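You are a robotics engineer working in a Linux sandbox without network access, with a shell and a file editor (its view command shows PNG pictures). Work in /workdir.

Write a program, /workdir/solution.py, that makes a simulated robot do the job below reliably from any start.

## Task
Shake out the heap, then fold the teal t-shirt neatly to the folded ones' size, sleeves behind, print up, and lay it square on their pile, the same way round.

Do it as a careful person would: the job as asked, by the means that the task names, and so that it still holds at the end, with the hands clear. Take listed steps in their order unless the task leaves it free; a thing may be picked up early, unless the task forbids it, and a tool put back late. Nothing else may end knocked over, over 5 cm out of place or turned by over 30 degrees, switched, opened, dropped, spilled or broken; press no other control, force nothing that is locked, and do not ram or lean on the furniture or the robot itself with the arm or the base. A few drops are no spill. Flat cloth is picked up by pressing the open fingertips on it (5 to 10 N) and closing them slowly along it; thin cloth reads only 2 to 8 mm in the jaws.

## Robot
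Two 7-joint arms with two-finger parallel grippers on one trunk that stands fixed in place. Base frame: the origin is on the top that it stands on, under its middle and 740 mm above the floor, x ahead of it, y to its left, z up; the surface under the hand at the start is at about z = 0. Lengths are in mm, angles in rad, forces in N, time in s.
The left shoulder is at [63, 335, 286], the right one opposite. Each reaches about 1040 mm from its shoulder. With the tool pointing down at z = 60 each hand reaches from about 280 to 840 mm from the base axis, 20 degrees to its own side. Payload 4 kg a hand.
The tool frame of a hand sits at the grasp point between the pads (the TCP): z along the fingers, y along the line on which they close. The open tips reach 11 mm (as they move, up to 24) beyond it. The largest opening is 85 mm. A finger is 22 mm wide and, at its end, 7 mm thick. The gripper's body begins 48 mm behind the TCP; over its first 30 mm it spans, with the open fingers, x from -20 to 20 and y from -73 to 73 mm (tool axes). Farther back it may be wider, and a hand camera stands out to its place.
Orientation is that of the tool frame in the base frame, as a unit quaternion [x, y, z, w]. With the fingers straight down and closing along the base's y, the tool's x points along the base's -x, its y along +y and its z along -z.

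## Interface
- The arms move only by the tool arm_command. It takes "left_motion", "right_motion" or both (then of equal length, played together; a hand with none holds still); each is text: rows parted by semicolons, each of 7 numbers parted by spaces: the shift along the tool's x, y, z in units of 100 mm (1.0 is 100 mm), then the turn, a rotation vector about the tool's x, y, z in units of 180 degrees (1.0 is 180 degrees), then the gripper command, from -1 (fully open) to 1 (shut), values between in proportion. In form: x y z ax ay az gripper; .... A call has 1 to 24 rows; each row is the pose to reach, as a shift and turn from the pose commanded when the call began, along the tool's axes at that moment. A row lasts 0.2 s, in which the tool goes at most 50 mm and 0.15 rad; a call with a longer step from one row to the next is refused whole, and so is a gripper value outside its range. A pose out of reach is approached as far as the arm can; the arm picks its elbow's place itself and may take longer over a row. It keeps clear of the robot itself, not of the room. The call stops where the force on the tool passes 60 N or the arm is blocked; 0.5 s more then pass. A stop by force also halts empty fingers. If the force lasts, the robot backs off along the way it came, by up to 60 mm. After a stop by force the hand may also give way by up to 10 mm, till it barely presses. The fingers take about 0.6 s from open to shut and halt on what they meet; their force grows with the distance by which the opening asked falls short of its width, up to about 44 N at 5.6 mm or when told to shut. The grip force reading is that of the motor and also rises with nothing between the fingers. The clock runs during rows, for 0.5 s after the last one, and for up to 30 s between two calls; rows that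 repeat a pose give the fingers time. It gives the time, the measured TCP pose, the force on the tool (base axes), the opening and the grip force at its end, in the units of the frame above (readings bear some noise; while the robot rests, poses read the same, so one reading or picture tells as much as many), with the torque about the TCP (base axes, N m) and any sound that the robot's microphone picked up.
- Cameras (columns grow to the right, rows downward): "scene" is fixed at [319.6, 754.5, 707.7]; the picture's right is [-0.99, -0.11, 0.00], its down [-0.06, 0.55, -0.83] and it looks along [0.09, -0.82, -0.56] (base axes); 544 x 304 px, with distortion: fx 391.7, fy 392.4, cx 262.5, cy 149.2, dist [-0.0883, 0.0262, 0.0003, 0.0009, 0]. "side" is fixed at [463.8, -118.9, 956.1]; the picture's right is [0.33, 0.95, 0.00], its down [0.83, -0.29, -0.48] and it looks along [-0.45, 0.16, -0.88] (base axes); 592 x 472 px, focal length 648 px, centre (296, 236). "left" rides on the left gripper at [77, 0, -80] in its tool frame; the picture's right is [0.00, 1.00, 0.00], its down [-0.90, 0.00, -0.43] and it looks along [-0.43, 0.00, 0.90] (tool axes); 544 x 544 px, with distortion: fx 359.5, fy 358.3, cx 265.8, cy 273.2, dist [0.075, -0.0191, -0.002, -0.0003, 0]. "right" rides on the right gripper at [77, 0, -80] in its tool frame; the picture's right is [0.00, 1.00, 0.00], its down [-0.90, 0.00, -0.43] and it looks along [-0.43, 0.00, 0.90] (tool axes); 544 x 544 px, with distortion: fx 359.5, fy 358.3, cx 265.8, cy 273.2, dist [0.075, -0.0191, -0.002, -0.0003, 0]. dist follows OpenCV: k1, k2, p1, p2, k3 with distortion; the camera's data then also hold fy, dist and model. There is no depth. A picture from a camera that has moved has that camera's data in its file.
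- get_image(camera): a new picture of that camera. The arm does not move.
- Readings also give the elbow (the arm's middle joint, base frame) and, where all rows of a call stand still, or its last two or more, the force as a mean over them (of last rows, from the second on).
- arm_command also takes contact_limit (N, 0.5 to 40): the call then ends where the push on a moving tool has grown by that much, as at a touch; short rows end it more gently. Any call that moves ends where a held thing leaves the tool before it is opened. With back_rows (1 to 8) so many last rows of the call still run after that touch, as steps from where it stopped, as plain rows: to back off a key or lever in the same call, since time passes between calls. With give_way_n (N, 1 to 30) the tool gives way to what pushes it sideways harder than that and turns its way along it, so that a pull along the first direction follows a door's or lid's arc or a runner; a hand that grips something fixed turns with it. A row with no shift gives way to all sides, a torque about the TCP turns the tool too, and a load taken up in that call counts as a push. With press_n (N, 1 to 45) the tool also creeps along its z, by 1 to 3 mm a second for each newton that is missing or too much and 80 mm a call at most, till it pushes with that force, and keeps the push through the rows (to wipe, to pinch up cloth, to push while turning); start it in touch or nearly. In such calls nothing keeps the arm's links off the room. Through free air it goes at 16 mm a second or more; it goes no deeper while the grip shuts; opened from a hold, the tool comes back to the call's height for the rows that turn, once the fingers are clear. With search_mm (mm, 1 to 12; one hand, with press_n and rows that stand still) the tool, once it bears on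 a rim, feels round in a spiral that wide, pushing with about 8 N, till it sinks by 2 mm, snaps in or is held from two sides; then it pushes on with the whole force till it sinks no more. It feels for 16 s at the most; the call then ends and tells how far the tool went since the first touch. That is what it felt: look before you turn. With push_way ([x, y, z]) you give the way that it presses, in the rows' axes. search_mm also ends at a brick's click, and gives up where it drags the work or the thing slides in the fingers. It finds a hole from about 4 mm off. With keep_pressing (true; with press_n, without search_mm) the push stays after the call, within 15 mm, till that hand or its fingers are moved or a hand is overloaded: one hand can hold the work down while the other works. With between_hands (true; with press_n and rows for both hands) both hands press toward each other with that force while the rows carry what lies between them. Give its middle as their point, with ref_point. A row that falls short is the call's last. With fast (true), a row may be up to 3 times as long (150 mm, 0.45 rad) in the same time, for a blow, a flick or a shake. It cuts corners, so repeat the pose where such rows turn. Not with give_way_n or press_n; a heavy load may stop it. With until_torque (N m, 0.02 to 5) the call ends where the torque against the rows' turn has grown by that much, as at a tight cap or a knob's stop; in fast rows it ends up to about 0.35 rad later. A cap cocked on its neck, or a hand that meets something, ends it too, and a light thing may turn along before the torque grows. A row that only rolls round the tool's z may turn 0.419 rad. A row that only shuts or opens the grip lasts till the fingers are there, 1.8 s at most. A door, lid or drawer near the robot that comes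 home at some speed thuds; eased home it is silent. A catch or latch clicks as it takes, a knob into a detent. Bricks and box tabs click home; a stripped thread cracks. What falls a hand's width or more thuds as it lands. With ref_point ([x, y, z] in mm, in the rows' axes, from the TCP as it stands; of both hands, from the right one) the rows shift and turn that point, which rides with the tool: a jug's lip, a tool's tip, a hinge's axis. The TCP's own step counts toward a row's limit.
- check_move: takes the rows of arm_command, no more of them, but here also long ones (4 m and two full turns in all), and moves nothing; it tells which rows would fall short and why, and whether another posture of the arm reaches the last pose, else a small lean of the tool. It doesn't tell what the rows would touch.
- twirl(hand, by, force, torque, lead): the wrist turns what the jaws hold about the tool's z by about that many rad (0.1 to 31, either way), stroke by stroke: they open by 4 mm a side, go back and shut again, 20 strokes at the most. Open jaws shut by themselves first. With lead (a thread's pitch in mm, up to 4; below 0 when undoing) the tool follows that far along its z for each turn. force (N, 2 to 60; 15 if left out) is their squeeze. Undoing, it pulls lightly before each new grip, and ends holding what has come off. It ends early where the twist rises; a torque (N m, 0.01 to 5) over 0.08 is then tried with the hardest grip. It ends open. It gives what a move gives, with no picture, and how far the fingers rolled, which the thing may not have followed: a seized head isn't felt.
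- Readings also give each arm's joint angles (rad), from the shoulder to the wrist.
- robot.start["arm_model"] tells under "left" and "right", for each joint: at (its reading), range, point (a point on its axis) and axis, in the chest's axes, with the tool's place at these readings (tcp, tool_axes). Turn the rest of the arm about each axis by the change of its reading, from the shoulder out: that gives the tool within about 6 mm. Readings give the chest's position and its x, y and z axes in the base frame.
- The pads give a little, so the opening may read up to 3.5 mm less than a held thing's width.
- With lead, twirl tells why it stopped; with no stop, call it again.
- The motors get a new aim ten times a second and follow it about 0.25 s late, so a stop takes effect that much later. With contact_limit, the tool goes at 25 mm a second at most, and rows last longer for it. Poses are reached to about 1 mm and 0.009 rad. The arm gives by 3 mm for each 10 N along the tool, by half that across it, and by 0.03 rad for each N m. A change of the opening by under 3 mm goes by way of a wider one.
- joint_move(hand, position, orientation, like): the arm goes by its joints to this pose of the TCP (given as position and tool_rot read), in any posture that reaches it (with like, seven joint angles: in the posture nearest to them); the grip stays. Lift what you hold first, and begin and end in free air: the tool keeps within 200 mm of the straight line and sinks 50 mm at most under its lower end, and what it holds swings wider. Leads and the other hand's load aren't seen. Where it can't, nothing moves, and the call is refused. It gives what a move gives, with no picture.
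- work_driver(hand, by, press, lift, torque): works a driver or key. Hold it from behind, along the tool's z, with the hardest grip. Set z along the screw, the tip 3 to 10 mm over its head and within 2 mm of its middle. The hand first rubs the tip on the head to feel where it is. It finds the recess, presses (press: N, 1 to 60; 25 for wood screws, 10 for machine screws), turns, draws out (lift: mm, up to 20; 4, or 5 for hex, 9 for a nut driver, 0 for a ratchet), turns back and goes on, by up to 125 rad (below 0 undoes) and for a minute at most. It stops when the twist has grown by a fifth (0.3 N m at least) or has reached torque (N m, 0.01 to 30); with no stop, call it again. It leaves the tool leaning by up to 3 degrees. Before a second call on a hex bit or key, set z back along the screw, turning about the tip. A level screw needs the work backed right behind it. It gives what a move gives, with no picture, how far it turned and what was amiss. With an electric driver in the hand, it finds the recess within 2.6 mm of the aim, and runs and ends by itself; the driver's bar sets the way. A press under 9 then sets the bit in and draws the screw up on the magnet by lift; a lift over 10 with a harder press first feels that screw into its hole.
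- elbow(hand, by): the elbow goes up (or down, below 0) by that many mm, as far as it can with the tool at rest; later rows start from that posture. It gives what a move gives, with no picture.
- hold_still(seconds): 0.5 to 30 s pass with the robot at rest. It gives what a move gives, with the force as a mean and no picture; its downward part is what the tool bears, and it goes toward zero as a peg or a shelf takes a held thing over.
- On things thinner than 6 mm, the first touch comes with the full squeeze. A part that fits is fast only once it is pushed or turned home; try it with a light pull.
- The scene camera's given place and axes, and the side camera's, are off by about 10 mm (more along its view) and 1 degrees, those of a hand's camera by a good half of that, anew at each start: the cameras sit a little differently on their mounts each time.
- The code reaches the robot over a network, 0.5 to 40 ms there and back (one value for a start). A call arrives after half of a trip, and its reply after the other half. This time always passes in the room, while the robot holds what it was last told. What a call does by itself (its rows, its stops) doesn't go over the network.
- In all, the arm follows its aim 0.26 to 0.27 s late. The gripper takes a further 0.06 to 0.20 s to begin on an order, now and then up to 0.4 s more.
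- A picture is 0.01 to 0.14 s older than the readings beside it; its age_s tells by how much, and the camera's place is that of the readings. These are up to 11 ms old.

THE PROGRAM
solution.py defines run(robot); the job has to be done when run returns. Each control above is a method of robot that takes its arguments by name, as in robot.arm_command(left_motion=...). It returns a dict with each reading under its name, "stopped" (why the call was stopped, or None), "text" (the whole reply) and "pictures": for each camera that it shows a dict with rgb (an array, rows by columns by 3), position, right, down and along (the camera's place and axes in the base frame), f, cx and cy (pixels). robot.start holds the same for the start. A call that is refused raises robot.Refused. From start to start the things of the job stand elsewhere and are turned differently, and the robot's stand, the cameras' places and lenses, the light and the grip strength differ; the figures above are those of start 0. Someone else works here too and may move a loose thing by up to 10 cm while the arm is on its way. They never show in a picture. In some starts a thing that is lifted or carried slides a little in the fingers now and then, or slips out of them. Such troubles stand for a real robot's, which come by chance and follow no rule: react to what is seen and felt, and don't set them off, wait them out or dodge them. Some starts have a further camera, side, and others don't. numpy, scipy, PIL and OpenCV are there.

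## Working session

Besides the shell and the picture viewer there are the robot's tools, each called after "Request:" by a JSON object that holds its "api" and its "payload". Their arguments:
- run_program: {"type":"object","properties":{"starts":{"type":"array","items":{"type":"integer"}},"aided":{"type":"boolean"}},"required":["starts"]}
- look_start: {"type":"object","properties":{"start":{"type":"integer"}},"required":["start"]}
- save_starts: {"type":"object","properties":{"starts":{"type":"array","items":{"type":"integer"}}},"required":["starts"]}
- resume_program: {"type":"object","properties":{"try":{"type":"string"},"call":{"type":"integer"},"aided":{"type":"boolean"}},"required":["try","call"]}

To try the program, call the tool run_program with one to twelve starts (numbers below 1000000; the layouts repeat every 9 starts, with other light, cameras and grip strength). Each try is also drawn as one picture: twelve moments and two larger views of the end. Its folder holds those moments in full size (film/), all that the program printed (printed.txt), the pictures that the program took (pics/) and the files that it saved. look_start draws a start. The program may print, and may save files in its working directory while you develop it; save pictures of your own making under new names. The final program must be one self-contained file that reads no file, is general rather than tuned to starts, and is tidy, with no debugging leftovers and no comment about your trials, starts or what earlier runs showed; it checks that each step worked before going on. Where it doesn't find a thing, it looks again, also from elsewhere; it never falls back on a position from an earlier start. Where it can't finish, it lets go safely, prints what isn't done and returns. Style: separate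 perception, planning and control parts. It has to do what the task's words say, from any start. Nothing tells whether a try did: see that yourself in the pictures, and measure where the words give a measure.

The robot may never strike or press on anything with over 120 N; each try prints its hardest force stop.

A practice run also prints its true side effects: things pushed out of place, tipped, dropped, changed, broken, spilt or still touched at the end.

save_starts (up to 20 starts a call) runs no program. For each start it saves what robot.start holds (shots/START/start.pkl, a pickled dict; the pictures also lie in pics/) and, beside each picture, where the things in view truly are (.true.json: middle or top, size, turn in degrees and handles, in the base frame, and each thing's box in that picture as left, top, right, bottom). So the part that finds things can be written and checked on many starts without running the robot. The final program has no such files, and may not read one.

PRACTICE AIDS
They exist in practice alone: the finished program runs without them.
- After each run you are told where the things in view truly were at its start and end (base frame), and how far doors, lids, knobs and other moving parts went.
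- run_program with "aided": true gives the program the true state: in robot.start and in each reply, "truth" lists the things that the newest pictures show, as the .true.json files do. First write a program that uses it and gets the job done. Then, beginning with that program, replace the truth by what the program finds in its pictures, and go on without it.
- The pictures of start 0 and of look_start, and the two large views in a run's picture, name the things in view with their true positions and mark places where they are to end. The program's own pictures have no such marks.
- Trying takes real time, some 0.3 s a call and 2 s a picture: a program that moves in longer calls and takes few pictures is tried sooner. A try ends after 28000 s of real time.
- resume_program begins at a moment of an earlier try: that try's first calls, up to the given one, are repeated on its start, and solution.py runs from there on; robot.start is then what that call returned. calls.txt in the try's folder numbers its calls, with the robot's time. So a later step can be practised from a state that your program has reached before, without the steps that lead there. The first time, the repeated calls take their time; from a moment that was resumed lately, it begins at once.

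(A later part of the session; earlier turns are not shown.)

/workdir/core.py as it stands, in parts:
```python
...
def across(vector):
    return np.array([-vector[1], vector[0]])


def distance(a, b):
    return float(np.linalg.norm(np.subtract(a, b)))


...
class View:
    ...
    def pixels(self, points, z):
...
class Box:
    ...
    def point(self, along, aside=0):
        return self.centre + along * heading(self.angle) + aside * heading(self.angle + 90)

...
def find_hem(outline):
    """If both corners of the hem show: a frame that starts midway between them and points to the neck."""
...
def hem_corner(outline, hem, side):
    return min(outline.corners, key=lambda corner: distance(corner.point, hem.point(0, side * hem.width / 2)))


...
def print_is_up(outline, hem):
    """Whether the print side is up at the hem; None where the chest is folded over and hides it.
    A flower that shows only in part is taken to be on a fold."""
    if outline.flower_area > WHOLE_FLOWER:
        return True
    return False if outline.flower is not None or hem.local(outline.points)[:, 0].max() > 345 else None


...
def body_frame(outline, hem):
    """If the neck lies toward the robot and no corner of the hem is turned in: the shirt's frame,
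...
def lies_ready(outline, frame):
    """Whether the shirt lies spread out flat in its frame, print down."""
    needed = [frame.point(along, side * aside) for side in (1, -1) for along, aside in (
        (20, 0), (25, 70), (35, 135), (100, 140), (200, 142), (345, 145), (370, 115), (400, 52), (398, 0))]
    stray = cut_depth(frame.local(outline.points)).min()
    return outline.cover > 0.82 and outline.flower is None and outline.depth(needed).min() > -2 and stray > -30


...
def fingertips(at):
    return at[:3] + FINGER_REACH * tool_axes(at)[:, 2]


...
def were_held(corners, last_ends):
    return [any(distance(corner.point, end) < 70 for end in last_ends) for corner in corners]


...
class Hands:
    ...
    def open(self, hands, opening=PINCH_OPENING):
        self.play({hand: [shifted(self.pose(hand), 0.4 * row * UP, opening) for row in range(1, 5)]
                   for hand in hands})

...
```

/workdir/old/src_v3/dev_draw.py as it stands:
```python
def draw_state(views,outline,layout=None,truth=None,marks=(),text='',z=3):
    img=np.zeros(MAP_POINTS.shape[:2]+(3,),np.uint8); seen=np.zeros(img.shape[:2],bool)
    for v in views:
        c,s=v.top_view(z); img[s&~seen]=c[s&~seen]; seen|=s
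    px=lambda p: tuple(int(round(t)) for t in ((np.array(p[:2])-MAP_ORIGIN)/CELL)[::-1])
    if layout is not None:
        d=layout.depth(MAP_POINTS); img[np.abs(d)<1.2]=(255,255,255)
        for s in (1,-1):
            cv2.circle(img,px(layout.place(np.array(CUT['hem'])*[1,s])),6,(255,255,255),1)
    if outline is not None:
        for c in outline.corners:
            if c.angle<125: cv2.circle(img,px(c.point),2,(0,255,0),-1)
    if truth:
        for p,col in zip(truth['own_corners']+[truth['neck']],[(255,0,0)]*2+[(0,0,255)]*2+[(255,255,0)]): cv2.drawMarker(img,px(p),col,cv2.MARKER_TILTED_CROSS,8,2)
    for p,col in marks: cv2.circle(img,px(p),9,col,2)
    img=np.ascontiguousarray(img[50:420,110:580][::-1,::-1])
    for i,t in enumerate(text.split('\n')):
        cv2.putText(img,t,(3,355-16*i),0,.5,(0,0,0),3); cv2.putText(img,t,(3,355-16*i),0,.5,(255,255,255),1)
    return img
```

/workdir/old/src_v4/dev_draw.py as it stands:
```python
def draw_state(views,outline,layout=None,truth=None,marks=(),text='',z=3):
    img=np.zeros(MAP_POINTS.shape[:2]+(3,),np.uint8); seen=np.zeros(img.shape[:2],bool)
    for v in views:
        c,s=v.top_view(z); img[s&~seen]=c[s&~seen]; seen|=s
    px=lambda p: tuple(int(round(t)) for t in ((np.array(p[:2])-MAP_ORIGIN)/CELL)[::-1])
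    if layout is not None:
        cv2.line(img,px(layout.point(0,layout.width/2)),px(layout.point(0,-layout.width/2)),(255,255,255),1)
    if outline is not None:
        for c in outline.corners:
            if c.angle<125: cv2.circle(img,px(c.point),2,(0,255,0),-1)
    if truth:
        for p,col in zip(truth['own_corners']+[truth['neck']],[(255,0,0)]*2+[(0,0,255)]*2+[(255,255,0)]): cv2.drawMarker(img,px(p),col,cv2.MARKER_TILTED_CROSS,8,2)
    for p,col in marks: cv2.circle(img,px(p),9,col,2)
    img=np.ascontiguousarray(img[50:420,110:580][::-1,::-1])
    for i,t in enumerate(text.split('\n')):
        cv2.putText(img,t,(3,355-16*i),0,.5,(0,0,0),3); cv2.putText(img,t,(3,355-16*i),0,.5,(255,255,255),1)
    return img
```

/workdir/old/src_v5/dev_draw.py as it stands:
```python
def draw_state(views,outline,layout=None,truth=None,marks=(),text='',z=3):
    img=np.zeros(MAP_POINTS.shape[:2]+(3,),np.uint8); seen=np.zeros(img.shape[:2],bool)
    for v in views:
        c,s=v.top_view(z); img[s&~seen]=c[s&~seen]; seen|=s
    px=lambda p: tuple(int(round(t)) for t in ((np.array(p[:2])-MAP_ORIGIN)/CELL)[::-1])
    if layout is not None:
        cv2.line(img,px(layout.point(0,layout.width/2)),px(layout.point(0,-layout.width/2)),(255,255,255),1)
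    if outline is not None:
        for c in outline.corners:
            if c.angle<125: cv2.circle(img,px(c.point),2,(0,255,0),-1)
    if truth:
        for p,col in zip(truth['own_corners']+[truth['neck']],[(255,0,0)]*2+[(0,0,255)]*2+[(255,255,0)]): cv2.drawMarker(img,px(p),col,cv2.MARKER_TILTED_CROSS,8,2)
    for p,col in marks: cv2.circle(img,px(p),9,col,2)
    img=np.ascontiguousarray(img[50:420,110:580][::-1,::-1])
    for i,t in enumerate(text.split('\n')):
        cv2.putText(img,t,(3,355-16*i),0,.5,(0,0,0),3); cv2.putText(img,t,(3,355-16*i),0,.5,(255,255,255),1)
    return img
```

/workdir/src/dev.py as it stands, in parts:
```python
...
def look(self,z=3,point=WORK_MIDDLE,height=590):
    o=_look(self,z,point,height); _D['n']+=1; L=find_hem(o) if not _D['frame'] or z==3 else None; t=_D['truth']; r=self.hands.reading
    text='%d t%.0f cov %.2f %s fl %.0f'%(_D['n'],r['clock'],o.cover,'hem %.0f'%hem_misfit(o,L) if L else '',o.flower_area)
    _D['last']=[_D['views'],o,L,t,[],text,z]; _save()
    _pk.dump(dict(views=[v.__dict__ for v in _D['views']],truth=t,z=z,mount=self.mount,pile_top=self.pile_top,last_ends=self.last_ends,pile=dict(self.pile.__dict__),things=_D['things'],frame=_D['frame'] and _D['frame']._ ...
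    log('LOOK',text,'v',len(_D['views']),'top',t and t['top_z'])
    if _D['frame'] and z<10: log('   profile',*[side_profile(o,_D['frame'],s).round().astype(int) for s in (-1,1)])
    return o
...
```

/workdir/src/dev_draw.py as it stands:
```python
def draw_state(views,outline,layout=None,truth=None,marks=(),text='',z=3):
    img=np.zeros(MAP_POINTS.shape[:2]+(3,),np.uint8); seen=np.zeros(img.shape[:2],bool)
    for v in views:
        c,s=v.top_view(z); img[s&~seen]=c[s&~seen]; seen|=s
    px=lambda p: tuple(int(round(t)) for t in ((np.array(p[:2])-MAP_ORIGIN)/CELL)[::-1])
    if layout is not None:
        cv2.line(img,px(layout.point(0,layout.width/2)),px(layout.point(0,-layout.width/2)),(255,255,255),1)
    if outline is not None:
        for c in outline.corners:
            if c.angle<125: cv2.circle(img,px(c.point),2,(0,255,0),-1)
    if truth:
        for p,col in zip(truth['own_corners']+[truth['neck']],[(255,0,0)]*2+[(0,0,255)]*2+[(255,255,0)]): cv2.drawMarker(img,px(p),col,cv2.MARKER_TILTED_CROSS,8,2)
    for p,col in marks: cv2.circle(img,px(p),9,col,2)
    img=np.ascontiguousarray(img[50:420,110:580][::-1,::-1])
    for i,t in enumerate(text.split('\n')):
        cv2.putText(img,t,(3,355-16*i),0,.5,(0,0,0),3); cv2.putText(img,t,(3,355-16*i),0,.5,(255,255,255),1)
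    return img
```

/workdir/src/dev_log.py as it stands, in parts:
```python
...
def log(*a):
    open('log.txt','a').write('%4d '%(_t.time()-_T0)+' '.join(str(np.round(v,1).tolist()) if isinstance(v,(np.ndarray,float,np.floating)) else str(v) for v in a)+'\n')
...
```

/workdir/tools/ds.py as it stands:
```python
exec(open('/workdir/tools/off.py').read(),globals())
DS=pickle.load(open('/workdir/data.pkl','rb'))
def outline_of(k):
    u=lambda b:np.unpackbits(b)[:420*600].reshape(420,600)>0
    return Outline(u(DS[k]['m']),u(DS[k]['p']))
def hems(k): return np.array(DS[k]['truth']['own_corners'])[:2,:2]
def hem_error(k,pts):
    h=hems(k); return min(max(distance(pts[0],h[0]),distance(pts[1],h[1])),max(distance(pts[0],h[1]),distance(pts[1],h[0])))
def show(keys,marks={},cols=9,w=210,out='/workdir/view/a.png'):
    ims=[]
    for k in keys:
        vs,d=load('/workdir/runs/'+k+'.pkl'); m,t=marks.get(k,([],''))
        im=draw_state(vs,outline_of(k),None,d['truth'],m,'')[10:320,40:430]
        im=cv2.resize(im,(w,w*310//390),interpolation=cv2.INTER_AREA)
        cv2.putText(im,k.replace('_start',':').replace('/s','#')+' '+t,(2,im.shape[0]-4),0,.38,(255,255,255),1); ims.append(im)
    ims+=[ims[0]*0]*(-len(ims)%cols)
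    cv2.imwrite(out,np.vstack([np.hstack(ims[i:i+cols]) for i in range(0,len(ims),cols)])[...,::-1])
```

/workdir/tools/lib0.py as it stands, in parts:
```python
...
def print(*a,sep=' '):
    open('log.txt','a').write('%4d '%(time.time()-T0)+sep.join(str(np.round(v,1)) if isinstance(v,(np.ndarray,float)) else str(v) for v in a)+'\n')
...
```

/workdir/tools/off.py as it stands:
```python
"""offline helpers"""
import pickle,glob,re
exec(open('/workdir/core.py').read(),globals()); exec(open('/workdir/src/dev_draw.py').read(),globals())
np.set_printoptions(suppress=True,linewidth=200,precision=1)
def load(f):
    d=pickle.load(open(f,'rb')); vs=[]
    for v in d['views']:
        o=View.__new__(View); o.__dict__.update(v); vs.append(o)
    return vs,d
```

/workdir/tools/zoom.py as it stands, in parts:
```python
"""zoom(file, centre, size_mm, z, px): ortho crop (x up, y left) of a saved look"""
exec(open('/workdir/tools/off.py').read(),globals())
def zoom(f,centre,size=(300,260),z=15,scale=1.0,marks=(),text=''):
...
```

View /workdir/view/a.png

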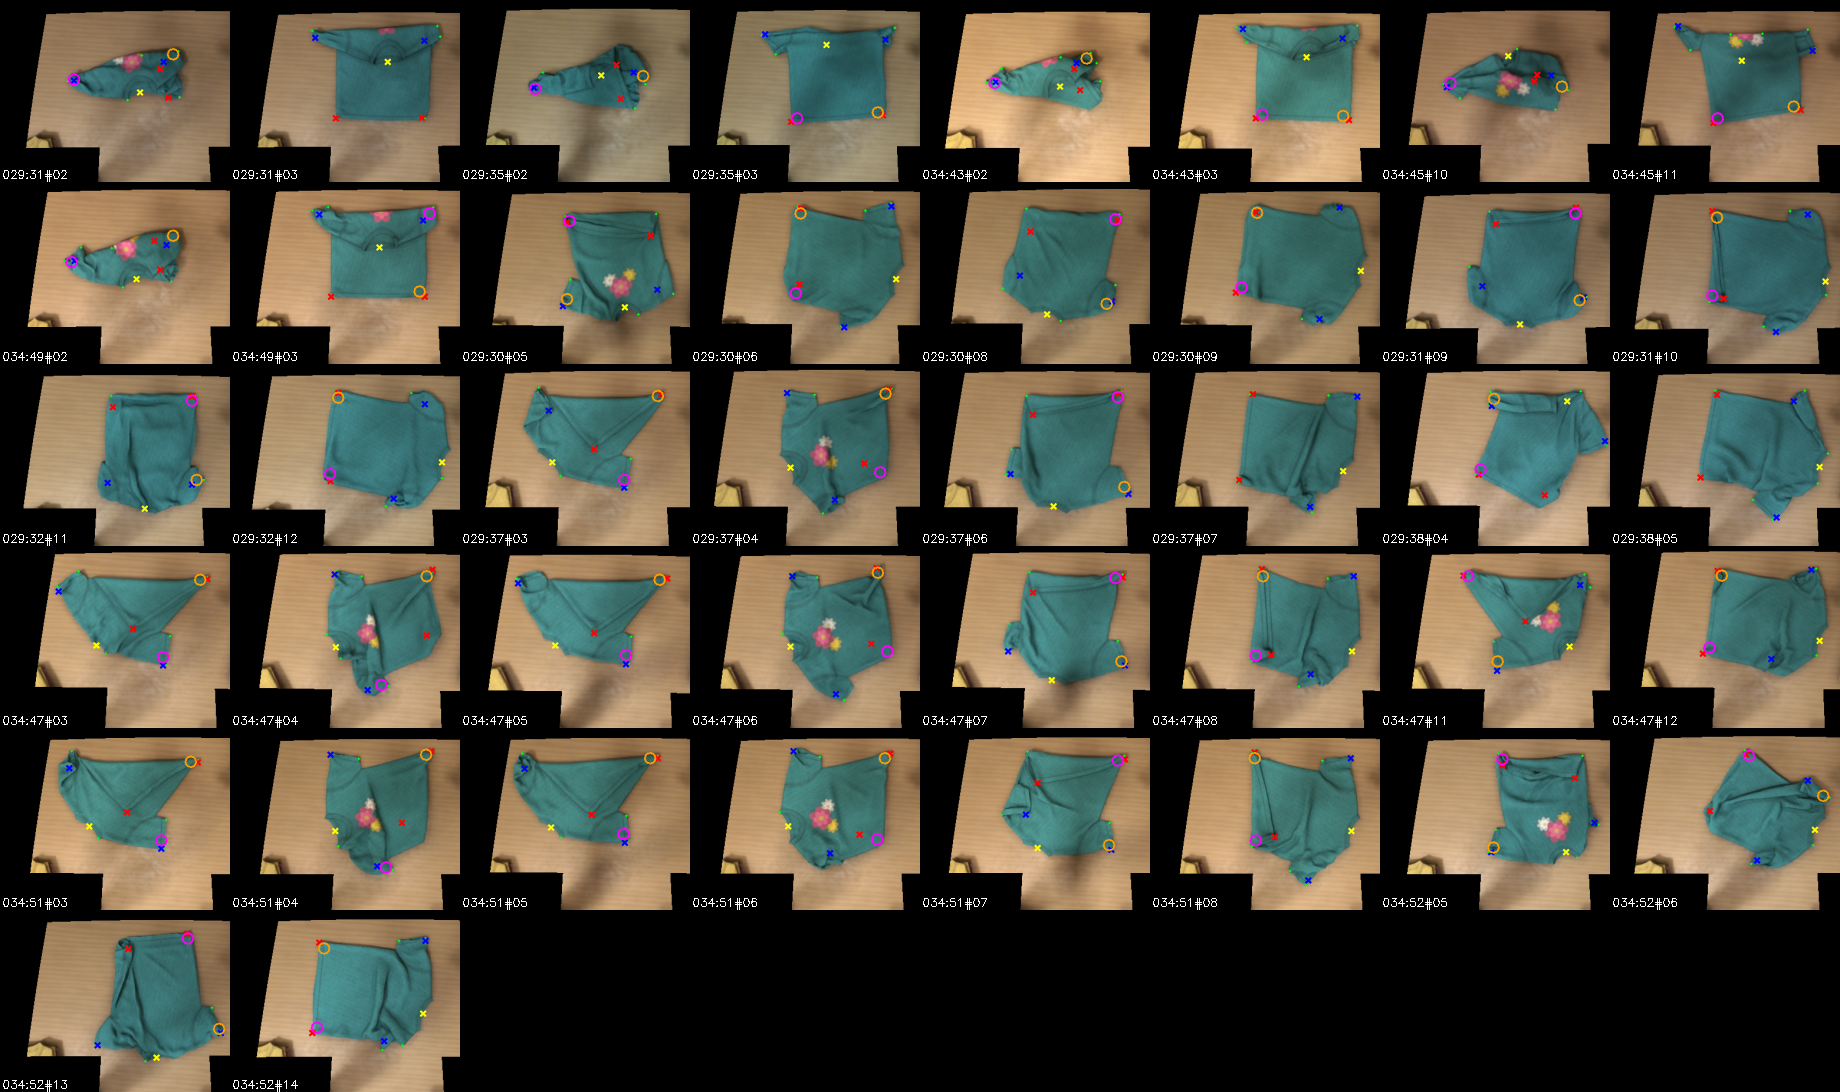

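```bash
cd /workdir; cat > /tmp/tr3.py <<'E'
exec(open('/workdir/tools/ds.py').read())
T=pickle.load(open('/tmp/T.pkl','rb'))
rows=[]
for t in T:
    if not t['hem']: continue
    o=outline_of(t['k']); h=find_hem(o); o2=outline_of(t['k2']); h2=find_hem(o2); f=body_frame(o2,h2)
    if h is None: continue
    a=sorted(hem_corner(o,h,s).angle for s in (1,-1))
    e0=[min(distance(cc.point,p) for cc in o.corners) for p in hems(t['k'])]
    rows.append((a[0],'%s %s ang %3.0f %3.0f w %.0f hemdir %4.0f e0 %3.0f | st %s th %s -> err %3.0f cov %.2f frame %d ready %d up %s'%(t['k'],t['kind'],*a,h.width,h.angle,max(e0),t['st'],t['th'],max(t['err']),o2.cover,bool(f),bool(f and lies_ready(o2,f)),h2 and print_is_up(o2,h2))))
for _,r in sorted(rows): print(r)
E
python3 /tmp/tr3.py
```

```text
034_start47/s06 Hx ang  46 122 w 309 hemdir   97 e0  78 | st 306 th [5.3, 6.6] -> err  71 cov 0.77 frame 0 ready 0 up False
034_start51/s08 Hx ang  59 112 w 323 hemdir  -90 e0  84 | st 303 th [6.6, 2.5] -> err  65 cov 0.84 frame 0 ready 0 up False
029_start31/s08 HH ang  70 106 w 312 hemdir  178 e0  67 | st 294 th [6.0, 3.2] -> err  46 cov 0.85 frame 0 ready 0 up False
034_start51/s13 HH ang  71  80 w 304 hemdir  179 e0  35 | st 293 th [2.4, 3.2] -> err  31 cov 0.80 frame 1 ready 0 up False
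034_start51/s06 HH ang  73 129 w 308 hemdir   85 e0  83 | st 311 th [6.7, 3.4] -> err 111 cov 0.72 frame 0 ready 0 up False
029_start37/s04 Hx ang  77 129 w 300 hemdir   86 e0  84 | st 298 th [5.5, 5.5] -> err  92 cov 0.80 frame 0 ready 0 up False
034_start47/s08 HH ang  77 111 w 316 hemdir  -95 e0  71 | st 290 th [4.9, 4.8] -> err  51 cov 0.83 frame 0 ready 0 up False
029_start34/s05 HH ang  81  90 w 305 hemdir  165 e0   7 | st 293 th [4.4, 3.5] -> err   7 cov 0.89 frame 1 ready 1 up False
034_start53/s04 HH ang  82  98 w 299 hemdir   97 e0   7 | st 279 th [7.2, 3.6] -> err   4 cov 0.92 frame 1 ready 1 up False
029_start32/s06 HH ang  86 140 w 258 hemdir -179 e0  46 | st 243 th [3.9, 6.7] -> err  37 cov 0.91 frame 0 ready 0 up False
029_start31/s10 HH ang  86 107 w 311 hemdir  -92 e0  49 | st 294 th [5.7, 2.1] -> err  30 cov 0.91 frame 1 ready 1 up False
029_start37/s05 Hx ang  86 104 w 314 hemdir  180 e0  92 | st 303 th [4.6, 4.9] -> err  68 cov 0.85 frame 0 ready 0 up False
034_start44/s06 HH ang  86  88 w 303 hemdir   84 e0   8 | st 296 th [4.8, 4.5] -> err   7 cov 0.95 frame 1 ready 1 up False
034_start51/s12 HH ang  88 104 w 303 hemdir  -98 e0  14 | st 289 th [3.2, 2.3] -> err  35 cov 0.80 frame 1 ready 0 up False
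029_start36/s05 HH ang  91  92 w 320 hemdir -178 e0  20 | st 304 th [5.4, 6.3] -> err  20 cov 0.88 frame 1 ready 1 up False
034_start49/s04 HH ang  91 111 w 312 hemdir   93 e0   4 | st 300 th [2.7, 4.8] -> err   3 cov 0.92 frame 1 ready 1 up False
029_start33/s04 HH ang  92  98 w 298 hemdir   97 e0   6 | st 285 th [6.2, 3.2] -> err   9 cov 0.89 frame 1 ready 1 up False
029_start35/s05 HH ang  92 100 w 304 hemdir   96 e0  15 | st 300 th [6.2, 2.7] -> err  12 cov 0.87 frame 1 ready 1 up False
034_start43/s06 HH ang  92  99 w 320 hemdir -179 e0  14 | st 298 th [6.4, 4.9] -> err  15 cov 0.90 frame 1 ready 1 up False
034_start52/s14 HH ang  92  95 w 310 hemdir  -94 e0   2 | st 299 th [7.2, 2.2] -> err   3 cov 0.87 frame 1 ready 0 up False
034_start46/s07 HH ang  94 101 w 306 hemdir -100 e0  10 | st 311 th [5.8, 1.3] -> err  30 cov 0.86 frame 1 ready 0 up False
034_start45/s11 HH ang  94 103 w 300 hemdir    8 e0   4 | st 286 th [3.9, 3.9] -> err  10 cov 0.92 frame 1 ready 1 up False
029_start32/s10 HH ang  94 141 w 253 hemdir -179 e0  37 | st 246 th [7.1, 3.5] -> err  37 cov 0.80 frame 1 ready 0 up False
034_start45/s05 HH ang  94  95 w 309 hemdir  178 e0  12 | st 299 th [6.3, 5.8] -> err  10 cov 0.84 frame 1 ready 0 up False
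029_start34/s04 HH ang  94 104 w 306 hemdir   97 e0   6 | st 294 th [4.5, 3.5] -> err   7 cov 0.79 frame 1 ready 0 up False
034_start45/s04 HH ang  95  97 w 305 hemdir   91 e0  12 | st 302 th [4.6, 4.9] -> err  12 cov 0.80 frame 1 ready 0 up False
034_start43/s03 HH ang  95 108 w 313 hemdir   -1 e0   3 | st 295 th [2.8, 5.4] -> err   4 cov 0.93 frame 1 ready 0 up True
029_start30/s07 Hx ang  96 115 w 313 hemdir  177 e0  79 | st 301 th [7.2, 7.8] -> err  79 cov 0.79 frame 0 ready 0 up False
034_start43/s05 HH ang  96  99 w 320 hemdir   90 e0  10 | st 301 th [2.8, 3.2] -> err  14 cov 0.90 frame 1 ready 0 up False
029_start32/s12 HH ang  97 127 w 300 hemdir  -97 e0  24 | st 281 th [3.0, 1.6] -> err   8 cov 0.92 frame 1 ready 1 up False
029_start40/s04 HH ang  97 100 w 302 hemdir   99 e0   7 | st 281 th [3.0, 5.5] -> err   4 cov 0.93 frame 1 ready 1 up False
034_start47/s12 HH ang  97  99 w 287 hemdir  -98 e0   6 | st 282 th [6.4, 1.9] -> err  26 cov 0.89 frame 0 ready 0 up False
029_start39/s10 HH ang  97  98 w 309 hemdir  -99 e0   2 | st 288 th [6.2, 2.0] -> err  14 cov 0.90 frame 1 ready 1 up False
029_start35/s03 HH ang  98 115 w 310 hemdir    4 e0   4 | st 295 th [2.6, 5.4] -> err   3 cov 0.95 frame 1 ready 0 up True
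029_start38/s06 HH ang  98 103 w 296 hemdir  -99 e0  12 | st 276 th [3.2, 2.3] -> err  21 cov 0.88 frame 1 ready 1 up False
029_start31/s07 HH ang  98 138 w 298 hemdir   12 e0  62 | st 303 th [6.6, 2.8] -> err  67 cov 0.76 frame 1 ready 0 up False
034_start52/s06 Hx ang  98 107 w 331 hemdir  151 e0  21 | st 366 th [3.2, 2.6] -> err  13 cov 0.93 frame 0 ready 0 up False
034_start44/s04 HH ang  99 107 w 276 hemdir  -76 e0  18 | st 259 th [2.1, 5.2] -> err  24 cov 0.86 frame 0 ready 0 up True
034_start52/s12 HH ang  99 112 w 239 hemdir  -91 e0  51 | st 212 th [7.5, 5.5] -> err  39 cov 0.85 frame 0 ready 0 up False
029_start39/s04 HH ang  99 100 w 312 hemdir   88 e0  13 | st 294 th [2.6, 3.5] -> err  15 cov 0.91 frame 1 ready 1 up False
034_start48/s04 HH ang  99  99 w 308 hemdir   90 e0   9 | st 296 th [5.3, 5.1] -> err  13 cov 0.91 frame 1 ready 1 up False
029_start32/s05 HH ang  99 132 w 252 hemdir   73 e0  59 | st 236 th [6.8, 1.8] -> err  46 cov 0.89 frame 0 ready 0 up False
034_start46/s08 HH ang 100 100 w 295 hemdir  175 e0  30 | st 281 th [6.5, 5.2] -> err  23 cov 0.90 frame 1 ready 1 up False
034_start42/s04 HH ang 100 117 w 304 hemdir   99 e0   2 | st 281 th [7.0, 5.7] -> err  22 cov 0.92 frame 1 ready 1 up False
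029_start30/s09 HH ang 103 128 w 299 hemdir -101 e0  23 | st 284 th [7.2, 2.3] -> err  33 cov 0.89 frame 0 ready 0 up False
029_start36/s04 HH ang 103 106 w 310 hemdir   90 e0  21 | st 299 th [2.4, 3.1] -> err  20 cov 0.87 frame 1 ready 0 up False
034_start52/s07 HH ang 103 114 w 274 hemdir  -96 e0  13 | st 258 th [2.6, 3.3] -> err  13 cov 0.93 frame 1 ready 1 up False
029_start37/s08 HH ang 108 109 w 301 hemdir  -97 e0   9 | st 285 th [3.7, 2.0] -> err  12 cov 0.96 frame 1 ready 1 up False
029_start30/s06 HH ang 114 138 w 313 hemdir  -94 e0  56 | st 297 th [7.9, 2.3] -> err  79 cov 0.78 frame 0 ready 0 up False
034_start52/s04 HH ang 124 132 w 276 hemdir  -10 e0  74 | st 276 th [6.6, 7.7] -> err  80 cov 0.71 frame 1 ready 0 up True
```

```bash
cd /workdir; cat > /tmp/tr4.py <<'E'
exec(open('/workdir/tools/ds.py').read())
def promise2(outline, pair, last_ends):
    first, second = pair
    span, bluntness = distance(first.point, second.point), first.angle + second.angle
    held = were_held(pair, last_ends)
    if sum(held) == 1:
        creased = pair[held[1]].angle < 73
        return 1000 + abs(first.point[0] - second.point[0]) - abs(span - 310) - 2 * bluntness - 350*creased
    share = np.mean((outline.points - first.point) @ across(second.point - first.point) > 0)
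    return span - 1.5 * bluntness - 150 * min(share, 1 - share) - 150 * sum(held)
keys=[];marks={}
for k in DS:
    if k[:3] not in('029','034') or not len(DS[k]['last_ends']): continue
    o=outline_of(k)
    if find_hem(o): continue
    le=DS[k]['last_ends']
    pairs=[p for p in itertools.combinations(o.corners,2) if distance(p[0].point,p[1].point)>190]
    if not pairs: continue
    c=np.array(DS[k]['truth']['own_corners'])[:,:2]
    def lab(p):
        s=''
        for q in p:
            d=np.linalg.norm(c-q.point,axis=1); s+=('x' if d.min()>60 else 'HHSS'[d.argmin()]+str(d.argmin()))+'(%.0f%s) '%(q.angle,'h'*were_held([q],le)[0])
        return s
    a,b=(max(pairs,key=lambda p:f(o,p,le)) for f in (promise,promise2))
    print(k,lab(a),'' if a is b else '=> '+lab(b))
    keys.append(k); marks[k]=([(q.point,(255,0,255)) for q in b],'')
show(keys,marks,cols=8,w=230)
E
python3 /tmp/tr4.py
```

```text
029_start30/s04 x(104h) H1(124)  
029_start31/s06 x(125) S2(95h)  
029_start32/s03 S2(63h) x(127)  => S3(104) H0(87h) 
029_start33/s03 S3(107) H0(101h)  
029_start34/s03 S3(103) H0(100h)  
029_start36/s03 S3(105) H0(93h)  
029_start37/s03 H1(71h) S2(95)  => x(76h) x(124) 
029_start38/s03 S2(78h) x(128)  
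029_start39/s03 S3(104) H0(82h)  
029_start40/s03 S3(107) H0(67h)  => S2(105h) x(124) 
034_start42/s03 S3(100) H0(111h)  
034_start45/s03 S3(106) H0(89h)  
034_start45/s08 S3(84h) H0(119)  
034_start46/s04 x(99h) H0(79)  
034_start46/s17 x(125h) x(107)  
034_start47/s03 S2(97) H1(62h)  => x(116h) x(118) 
034_start47/s04 x(93) H1(65h)  => x(93) S2(94h) 
034_start47/s05 S2(100) H1(57h)  => S3(100h) x(126) 
034_start47/s11 H1(95h) S2(96)  
034_start48/s03 S3(101) H0(74h)  
034_start50/s03 S3(105) H0(91h)  
034_start51/s03 S2(100) H1(47h)  => S3(81h) x(122) 
034_start51/s04 S3(84) H1(67h)  => S3(84) S2(95h) 
034_start51/s05 S2(107) H1(46h)  => S3(106h) x(122) 
034_start52/s03 S2(62h) x(126)  => S3(102) H0(99h) 
034_start53/s03 S3(108) H0(61h)  => S2(106h) x(126) 
```

View /workdir/view/a.png

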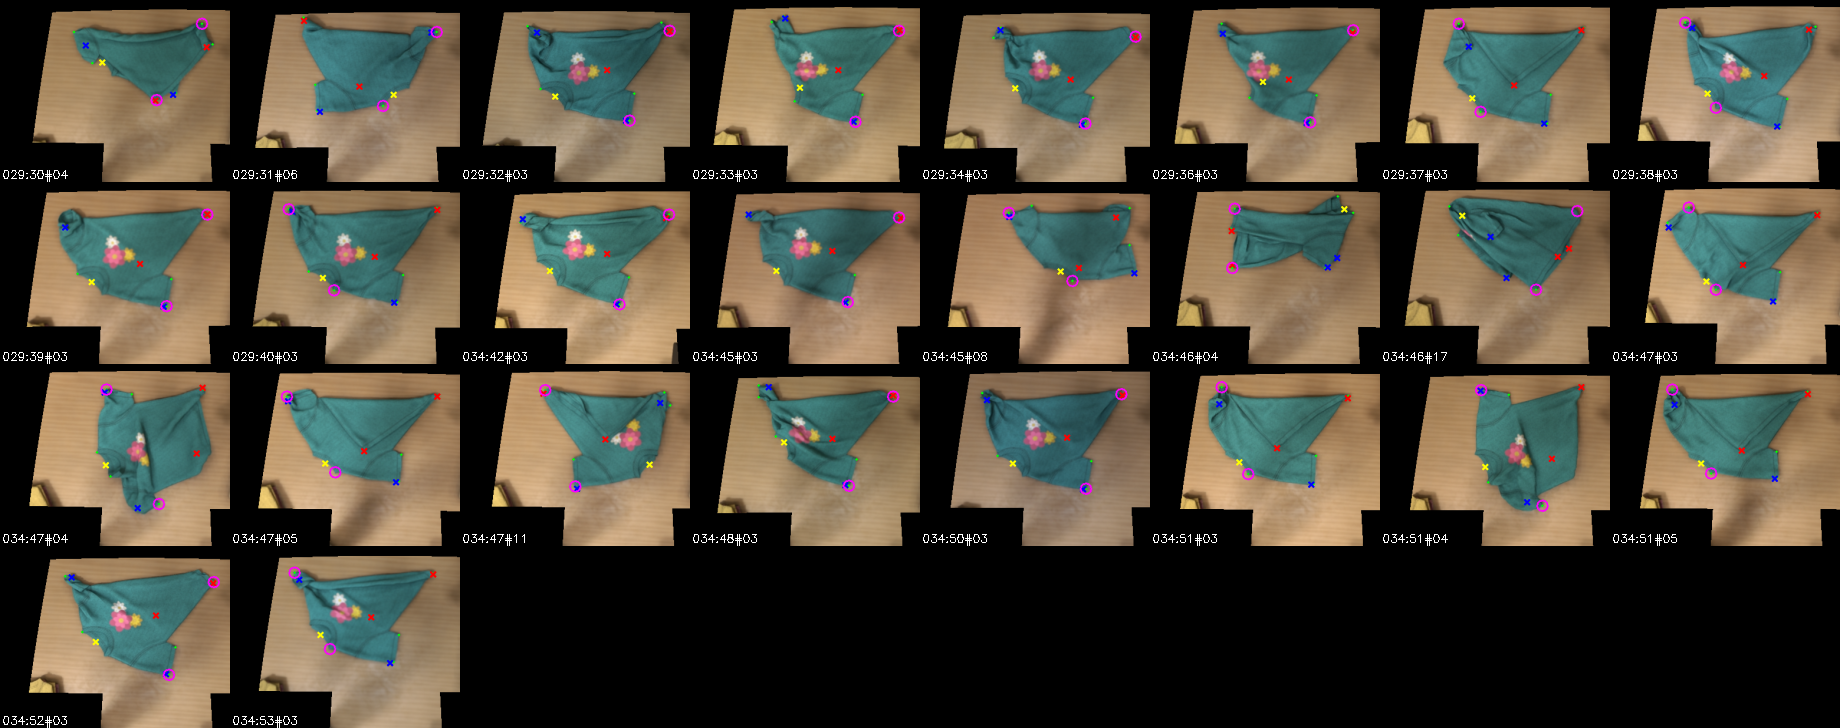

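```bash
cd /workdir; cat tools/zoom.py tools/off.py; cat > /tmp/h2.py <<'E'
exec(open('/workdir/tools/off.py').read())
import re
ims=[]
for f in sorted(glob.glob('runs/029_*/log.txt')+glob.glob('runs/034_*/log.txt')):
    L=open(f).read().split('\n')
    for i,l in enumerate(L):
        if 'neat True' in l and 'flower None' in l:
            n=int(re.search(r'LOOK (\d+)',[x for x in L[:i] if ' LOOK ' in x][-1]).group(1))
            p=next((x for x in L[i+1:i+12] if ' pinch ' in x),'')
            m=re.findall(r"(\[.*?\]), ([\d.]+),",p)
            if f[5:8]!='034' and float(m[0][1])>1.85: continue
            vs,d=load(f[:-7]+'s%02d.pkl'%n)
            g=[fingertips(np.r_[eval(a),0])[:2] for a,_ in m]; c=np.mean(g,0)+(70,0)
            P=c+0.55*np.moveaxis(np.indices((420,400)),0,-1)[::-1,::-1]-(115,110)
            im=cv2.remap(vs[0].rgb,vs[0].pixels(P,8).astype(np.float32),None,cv2.INTER_CUBIC).astype(float)
            im=np.clip((im-np.median(im[150:300,150:250],(0,1)))*3+120,0,255).astype(np.uint8).copy()
            for q in g:
                u=((q-c+(115,110))/0.55); x,y=int(400-u[1]),int(420-u[0]); cv2.rectangle(im,(x-20,y-27),(x+20,y+27),(255,0,0),1)
            cv2.putText(im,f[5:16]+' %s %s'%(m[0][1],m[1][1]),(3,15),0,.5,(255,255,255),1); ims.append(im)
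ims+=[ims[0]*0]*(-len(ims)%5)
cv2.imwrite('view/a.png',np.vstack([np.hstack(ims[i:i+5]) for i in range(0,len(ims),5)])[...,::-1])
E
python3 /tmp/h2.py
```

```text
"""zoom(file, centre, size_mm, z, px): ortho crop (x up, y left) of a saved look"""
exec(open('/workdir/tools/off.py').read(),globals())
def zoom(f,centre,size=(300,260),z=15,scale=1.0,marks=(),text=''):
    vs,d=load(f); v=vs[0]
    h,w=int(size[0]*scale),int(size[1]*scale)
    g=np.stack(np.meshgrid(centre[0]+size[0]/2-np.arange(h)/scale,centre[1]+size[1]/2-np.arange(w)/scale,indexing='ij'),-1)
    img=cv2.remap(v.rgb,v.pixels(g,z).astype(np.float32),None,cv2.INTER_CUBIC)
    img=np.clip(img.astype(np.float32)*150/np.percentile(img[...,1],80),0,255).astype(np.uint8)
    px=lambda p:(int((centre[1]+size[1]/2-p[1])*scale),int((centre[0]+size[0]/2-p[0])*scale))
    for p,c in marks: cv2.drawMarker(img,px(p),c,cv2.MARKER_CROSS,8,1)
    for i,t in enumerate(text.split('\n')): cv2.putText(img,t,(2,12+13*i),0,.4,(255,255,255),1)
    return img
def grid(rows,out='/workdir/view/a.png'):
    W=max(sum(i.shape[1] for i in r) for r in rows)
    cv2.imwrite(out,np.vstack([np.pad(np.hstack(r),((0,0),(0,W-sum(i.shape[1] for i in r)),(0,0))) for r in rows])[...,::-1])
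"""offline helpers"""
import pickle,glob,re
exec(open('/workdir/core.py').read(),globals()); exec(open('/workdir/src/dev_draw.py').read(),globals())
np.set_printoptions(suppress=True,linewidth=200,precision=1)
def load(f):
    d=pickle.load(open(f,'rb')); vs=[]
    for v in d['views']:
        o=View.__new__(View); o.__dict__.update(v); vs.append(o)
    return vs,d
```

View /workdir/view/a.png

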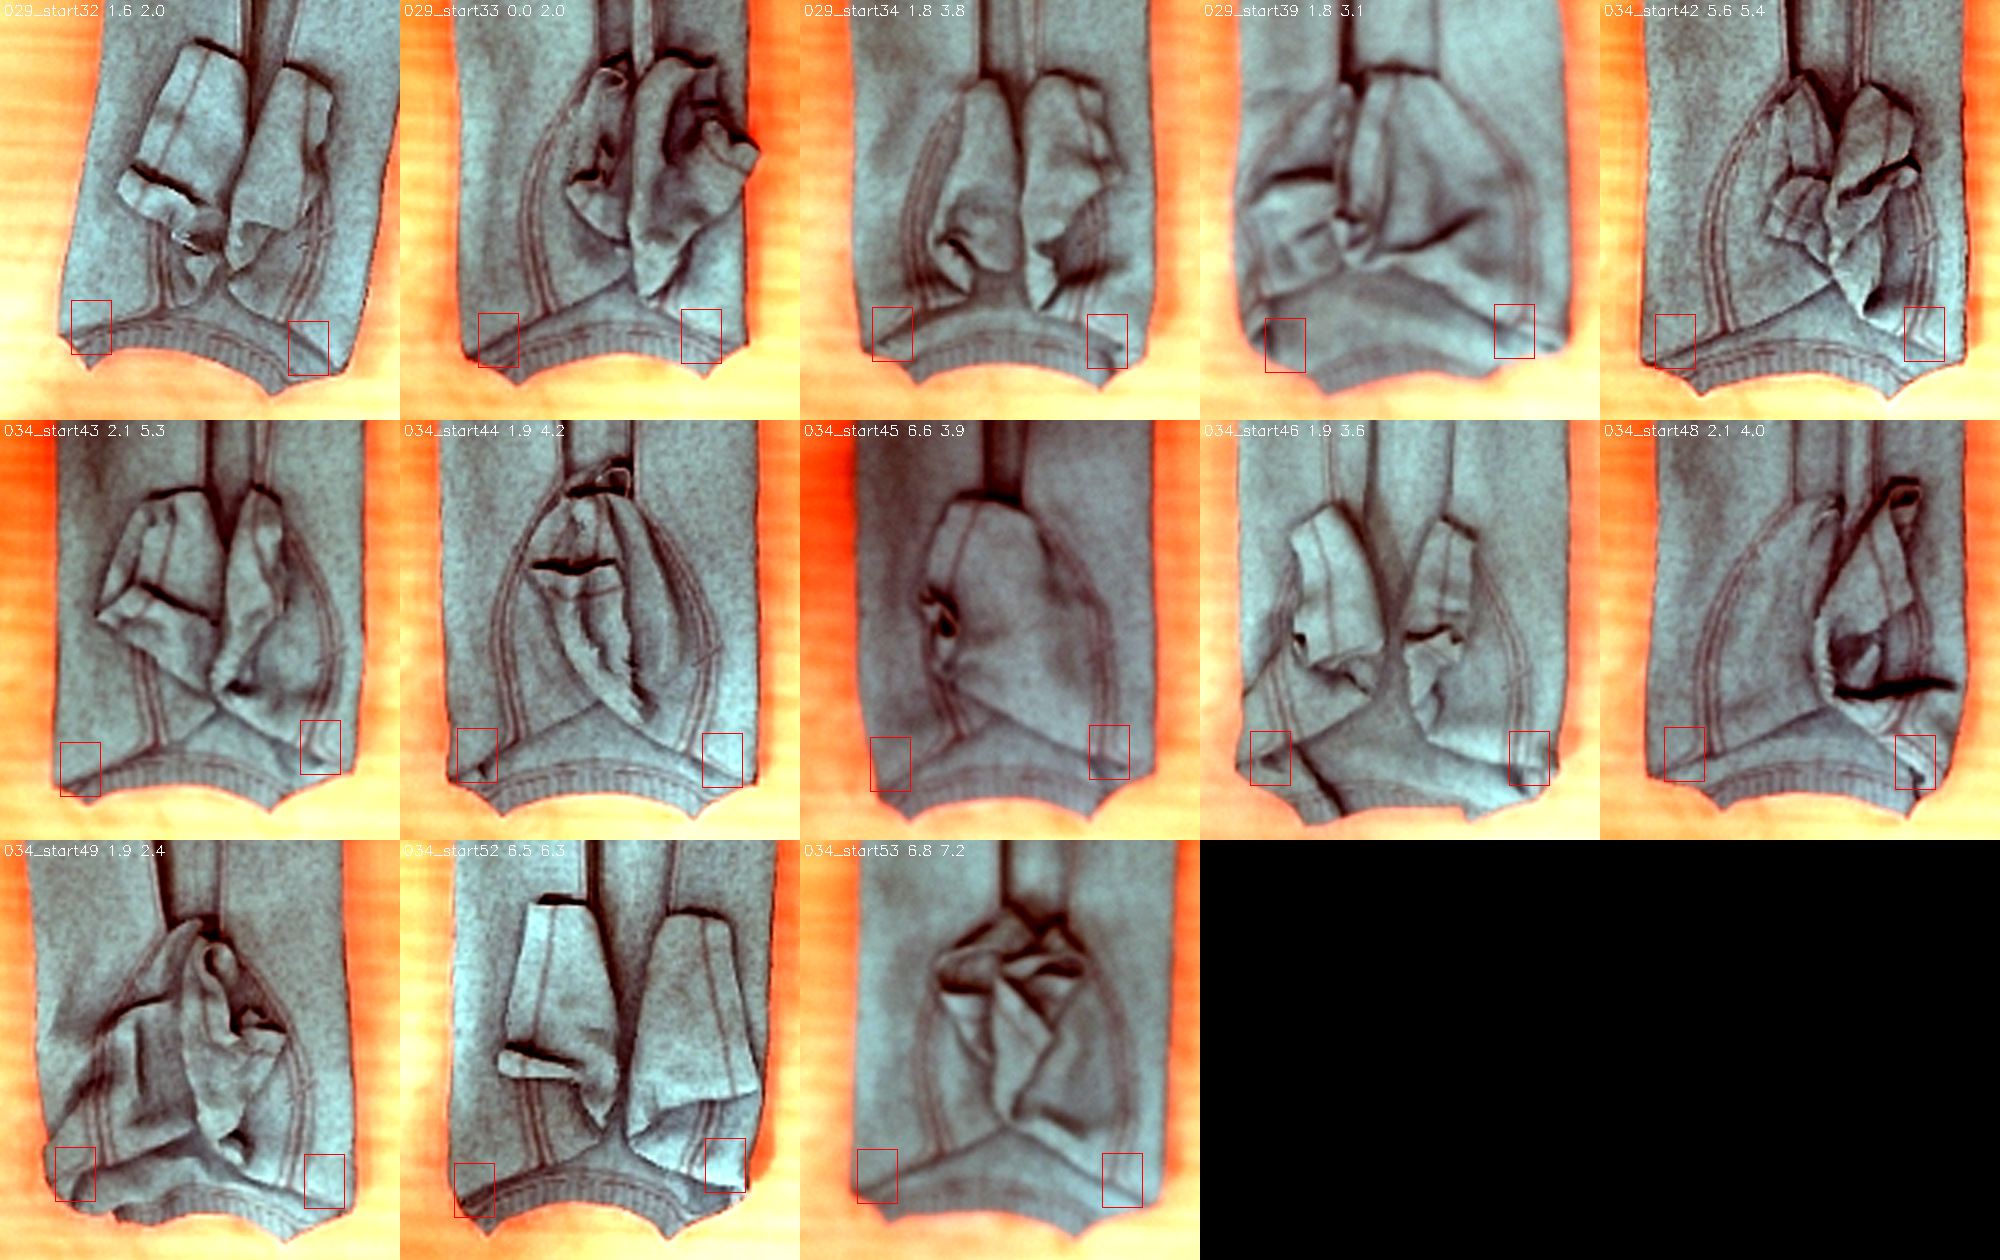

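```bash
cd /workdir; for f in runs/034_*/log.txt runs/03[1-3]_*/log.txt; do echo $f; grep -B1 "neat.*flower \[" $f | grep -v '^--' | paste - - | sed -E 's/ +/ /g' | awk '{$1="";print}' | cut -c1-170; grep bare $f; done; cat tools/fake.py; cat /tmp/t8.py
```

```text
runs/034_start42/log.txt
 box [401.7, 94.4] -1.4 232.1 173.3 1372 neat True fill 0.98 stray 3 flower [13.2, 5.2] off [117.4, -488.2] -17.7
 box [156.2, 529.3] 15.9 218.9 177.4 1732 neat True fill 0.98 stray 4 flower [13.2, 8.4] off [3.3, -2.0] -0.3
1733   bare 0.00
runs/034_start43/log.txt
 box [403.0, 106.4] 0.4 224.7 170.0 2154 neat True fill 0.95 stray 2 flower [7.5, 5.3] off [187.0, -445.6] -7.6
 box [157.1, 528.1] 9.2 216.5 180.8 2522 neat True fill 0.96 stray 8 flower [6.7, 6.3] off [1.8, 6.0] 1.3
2523   bare 0.00
runs/034_start44/log.txt
 box [402.8, 102.2] 1.5 226.5 184.1 1913 neat True fill 0.97 stray 2 flower [9.6, -0.8] off [159.8, -479.3] -10.2
 box [151.5, 545.9] 13.2 216.6 194.6 2331 neat True fill 0.96 stray 7 flower [-0.6, -6.1] off [3.7, 6.1] 1.5
2332   bare 0.00
runs/034_start45/log.txt
 box [399.7, 94.3] -1.5 225.0 178.0 2905 neat True fill 0.93 stray 2 flower [5.7, 4.3] off [52.0, -492.5] -22.8
 box [174.1, 526.0] 16.1 211.7 180.9 3301 neat True fill 0.96 stray 4 flower [0.5, 0.0] off [-1.3, -8.3] -5.2
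3303   bare 0.00
runs/034_start46/log.txt
 box [390.9, 115.0] -0.3 232.1 204.0 2643 neat True fill 0.90 stray 5 flower [-2.7, -25.1] off [101.0, -444.7] -12.1
 box [201.7, 525.3] 2.6 228.4 207.0 2940 neat True fill 0.89 stray 8 flower [-1.8, -29.8] off [-0.1, -4.4] -9.2
runs/034_start47/log.txt
runs/034_start48/log.txt
 box [396.8, 103.8] -4.0 220.8 183.5 1454 neat True fill 0.96 stray 1 flower [10.5, 3.9] off [99.1, -497.2] -25.1
 box [125.5, 539.2] 23.8 213.5 188.5 1872 neat True fill 0.96 stray 2 flower [2.4, 7.4] off [3.1, 6.7] 2.6
1873   bare 0.00
runs/034_start49/log.txt
 box [404.0, 103.8] 0.9 233.5 180.0 1550 neat True fill 0.94 stray 0 flower [7.4, 1.3] off [126.5, -477.5] -16.5
 box [153.3, 520.5] 14.7 222.6 180.3 1920 neat True fill 0.99 stray 10 flower [8.5, -0.6] off [11.9, -4.9] -2.7
1922   bare 0.00
runs/034_start50/log.txt
runs/034_start51/log.txt
runs/034_start52/log.txt
runs/034_start53/log.txt
 box [416.4, 92.3] -1.7 232.0 176.1 1457 neat True fill 0.96 stray 1 flower [10.2, 6.5] off [168.7, -490.9] -13.6
 box [155.0, 536.4] 10.6 217.5 185.5 1898 neat True fill 0.98 stray 8 flower [5.9, 7.2] off [4.3, -2.6] -1.2
1899   bare 0.00
runs/031_start33/log.txt
 box [392.3, 99.6] 2.3 223.7 166.1 1453 neat True fill 0.93 stray 3 flower [13.4, -8.8] off [108.4, -479.5] -14.0
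 box [158.1, 535.8] 19.8 207.6 166.3 1834 neat True fill 0.97 stray 3 flower [12.4, -5.9] off [5.4, 4.8] 3.5
runs/032_start33/log.txt
 box [156.3, 530.8] 18.3 210.7 166.1 363 neat True fill 0.95 stray 5 flower [11.4, -8.1] off [2.4, 0.5] 2.1
runs/033_start33/log.txt
 box [158.9, 527.5] 16.1 215.4 171.0 304 neat True fill 0.95 stray 9 flower [6.8, -8.8] off [3.9, -3.4] -0.2
"""kinematic stand-in for Hands: offline feasibility checks"""
import pickle,time
exec(open('/workdir/core.py').read(),globals())
np.set_printoptions(suppress=True,linewidth=200)
ST=pickle.load(open('/workdir/shots/0/start.pkl','rb'))
class Fake(Hands):
    def __init__(s):
        s.planner=RoutePlanner(ST); s.aim={}; s.reading={}
        s.take_posture('left',camera_over(WORK_MIDDLE,590)); s.take_posture('right',PARKED)
    def take_posture(s,h,t): s.aim[h]=t; s.reading[h+'_joint angles']=s.planner.arms[h].posture(t,ELBOW_Y[h])
    def pose(s,h): return s.aim[h]
    def position(s,h): return s.aim[h][:3]
    def axes(s,h): return tool_axes(s.aim[h])
    def width(s,h): return 3
    def play(s,paths,**k):
        for h,p in paths.items():
            q=s.reading[h+'_joint angles'][None]
            for x in p: q,_=s.planner.arms[h].solve(q,np.array(x)[None],3)
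            s.reading[h+'_joint angles']=q[0]; s.aim[h]=np.array(p[-1])
    def mend_posture(s,h): s.take_posture(h,s.aim[h]) if abs(s.elbow(h)[1]-ELBOW_Y[h])>45 else 0
    def stretch(s,w): pass
    def can_follow(s,r): return True
    def elbow(s,h): return s.planner.arms[h].forward(s.reading[h+'_joint angles'][None])[2][0,3].round()
def fakejob():
    j=Job.__new__(Job); j.hands=Fake(); j.middle=105; j.last_ends=[]; return j
def brief(r): return r and {h:[np.round(v[k][:6]).astype(int).tolist() for k in (1,-1)] for h,v in r.items()}
exec(open('/workdir/tools/ds.py').read()); exec(open('/workdir/tools/fake.py').read())
import sys,collections
class F(Fake):
    def take_posture(s,h,t):
        Fake.take_posture(s,h,t); s.reading[h+'_elbow']=s.elbow(h); return True
    def play(s,paths,**k):
        if 'contact_limit' in k and len(paths['left'])>12: return
        for h,p in paths.items():
            q=s.reading[h+'_joint angles'][None]
            for x in p:
                q,_=s.planner.arms[h].solve(q,np.array(x)[None],3); s.reading[h+'_joint angles']=q[0]
                if h=='right': s.worst=min(s.worst,s.elbow(h)[1])
            s.aim[h]=np.array(p[-1]); s.reading[h+'_elbow']=s.elbow(h)
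def job():
    j=Job.__new__(Job); j.hands=F(); j.hands.worst=0; j.last_ends=[]; j.spreads=0; j.hem_holds=1; j.pile=Box(np.array([150.,530]),17,216,175); j.pile_top=34; return j
keys=[k for k in DS if k.startswith("029")][int(sys.argv[1])::6]
for k in keys:
    j=job(); j.last_ends=DS[k]['last_ends']; o=outline_of(k); j.look=lambda *a:o; t=time.process_time(); what=[]
    sp=j.spread; j.spread=lambda r,h:(what.append('hem' if h else 'spread'),sp(r,h))[1]
    try: r=j.shake_out(0)
    except Trouble as e: r=e
    print(k,'FLAT' if isinstance(r,tuple) else r,what,'%.1fs'%(time.process_time()-t),j.hands.worst,flush=True)
if sys.argv[1]=='0':
  for pile in [Box(np.array(p[:2],float),p[2],216,175) for p in [(171,535,21),(114,512,15),(125,531,22)]]:
    vs,d=load('/workdir/runs/027_start27/s08.pkl'); o,_=find_shirt(vs,15); m=np.roll(o.mask,-55,0); o=Outline(m,m&False); pk=fit_box(m,0)
    j=job(); j.pile=pile; op=j.hands.open; j.hands.open=lambda h,*a:(print('open',[(x,j.hands.pose(x).round().tolist()) for x in h]),op(h,*a)); t=time.process_time(); j.tow(o,pk,0); print(pk,time.process_time()-t)
```

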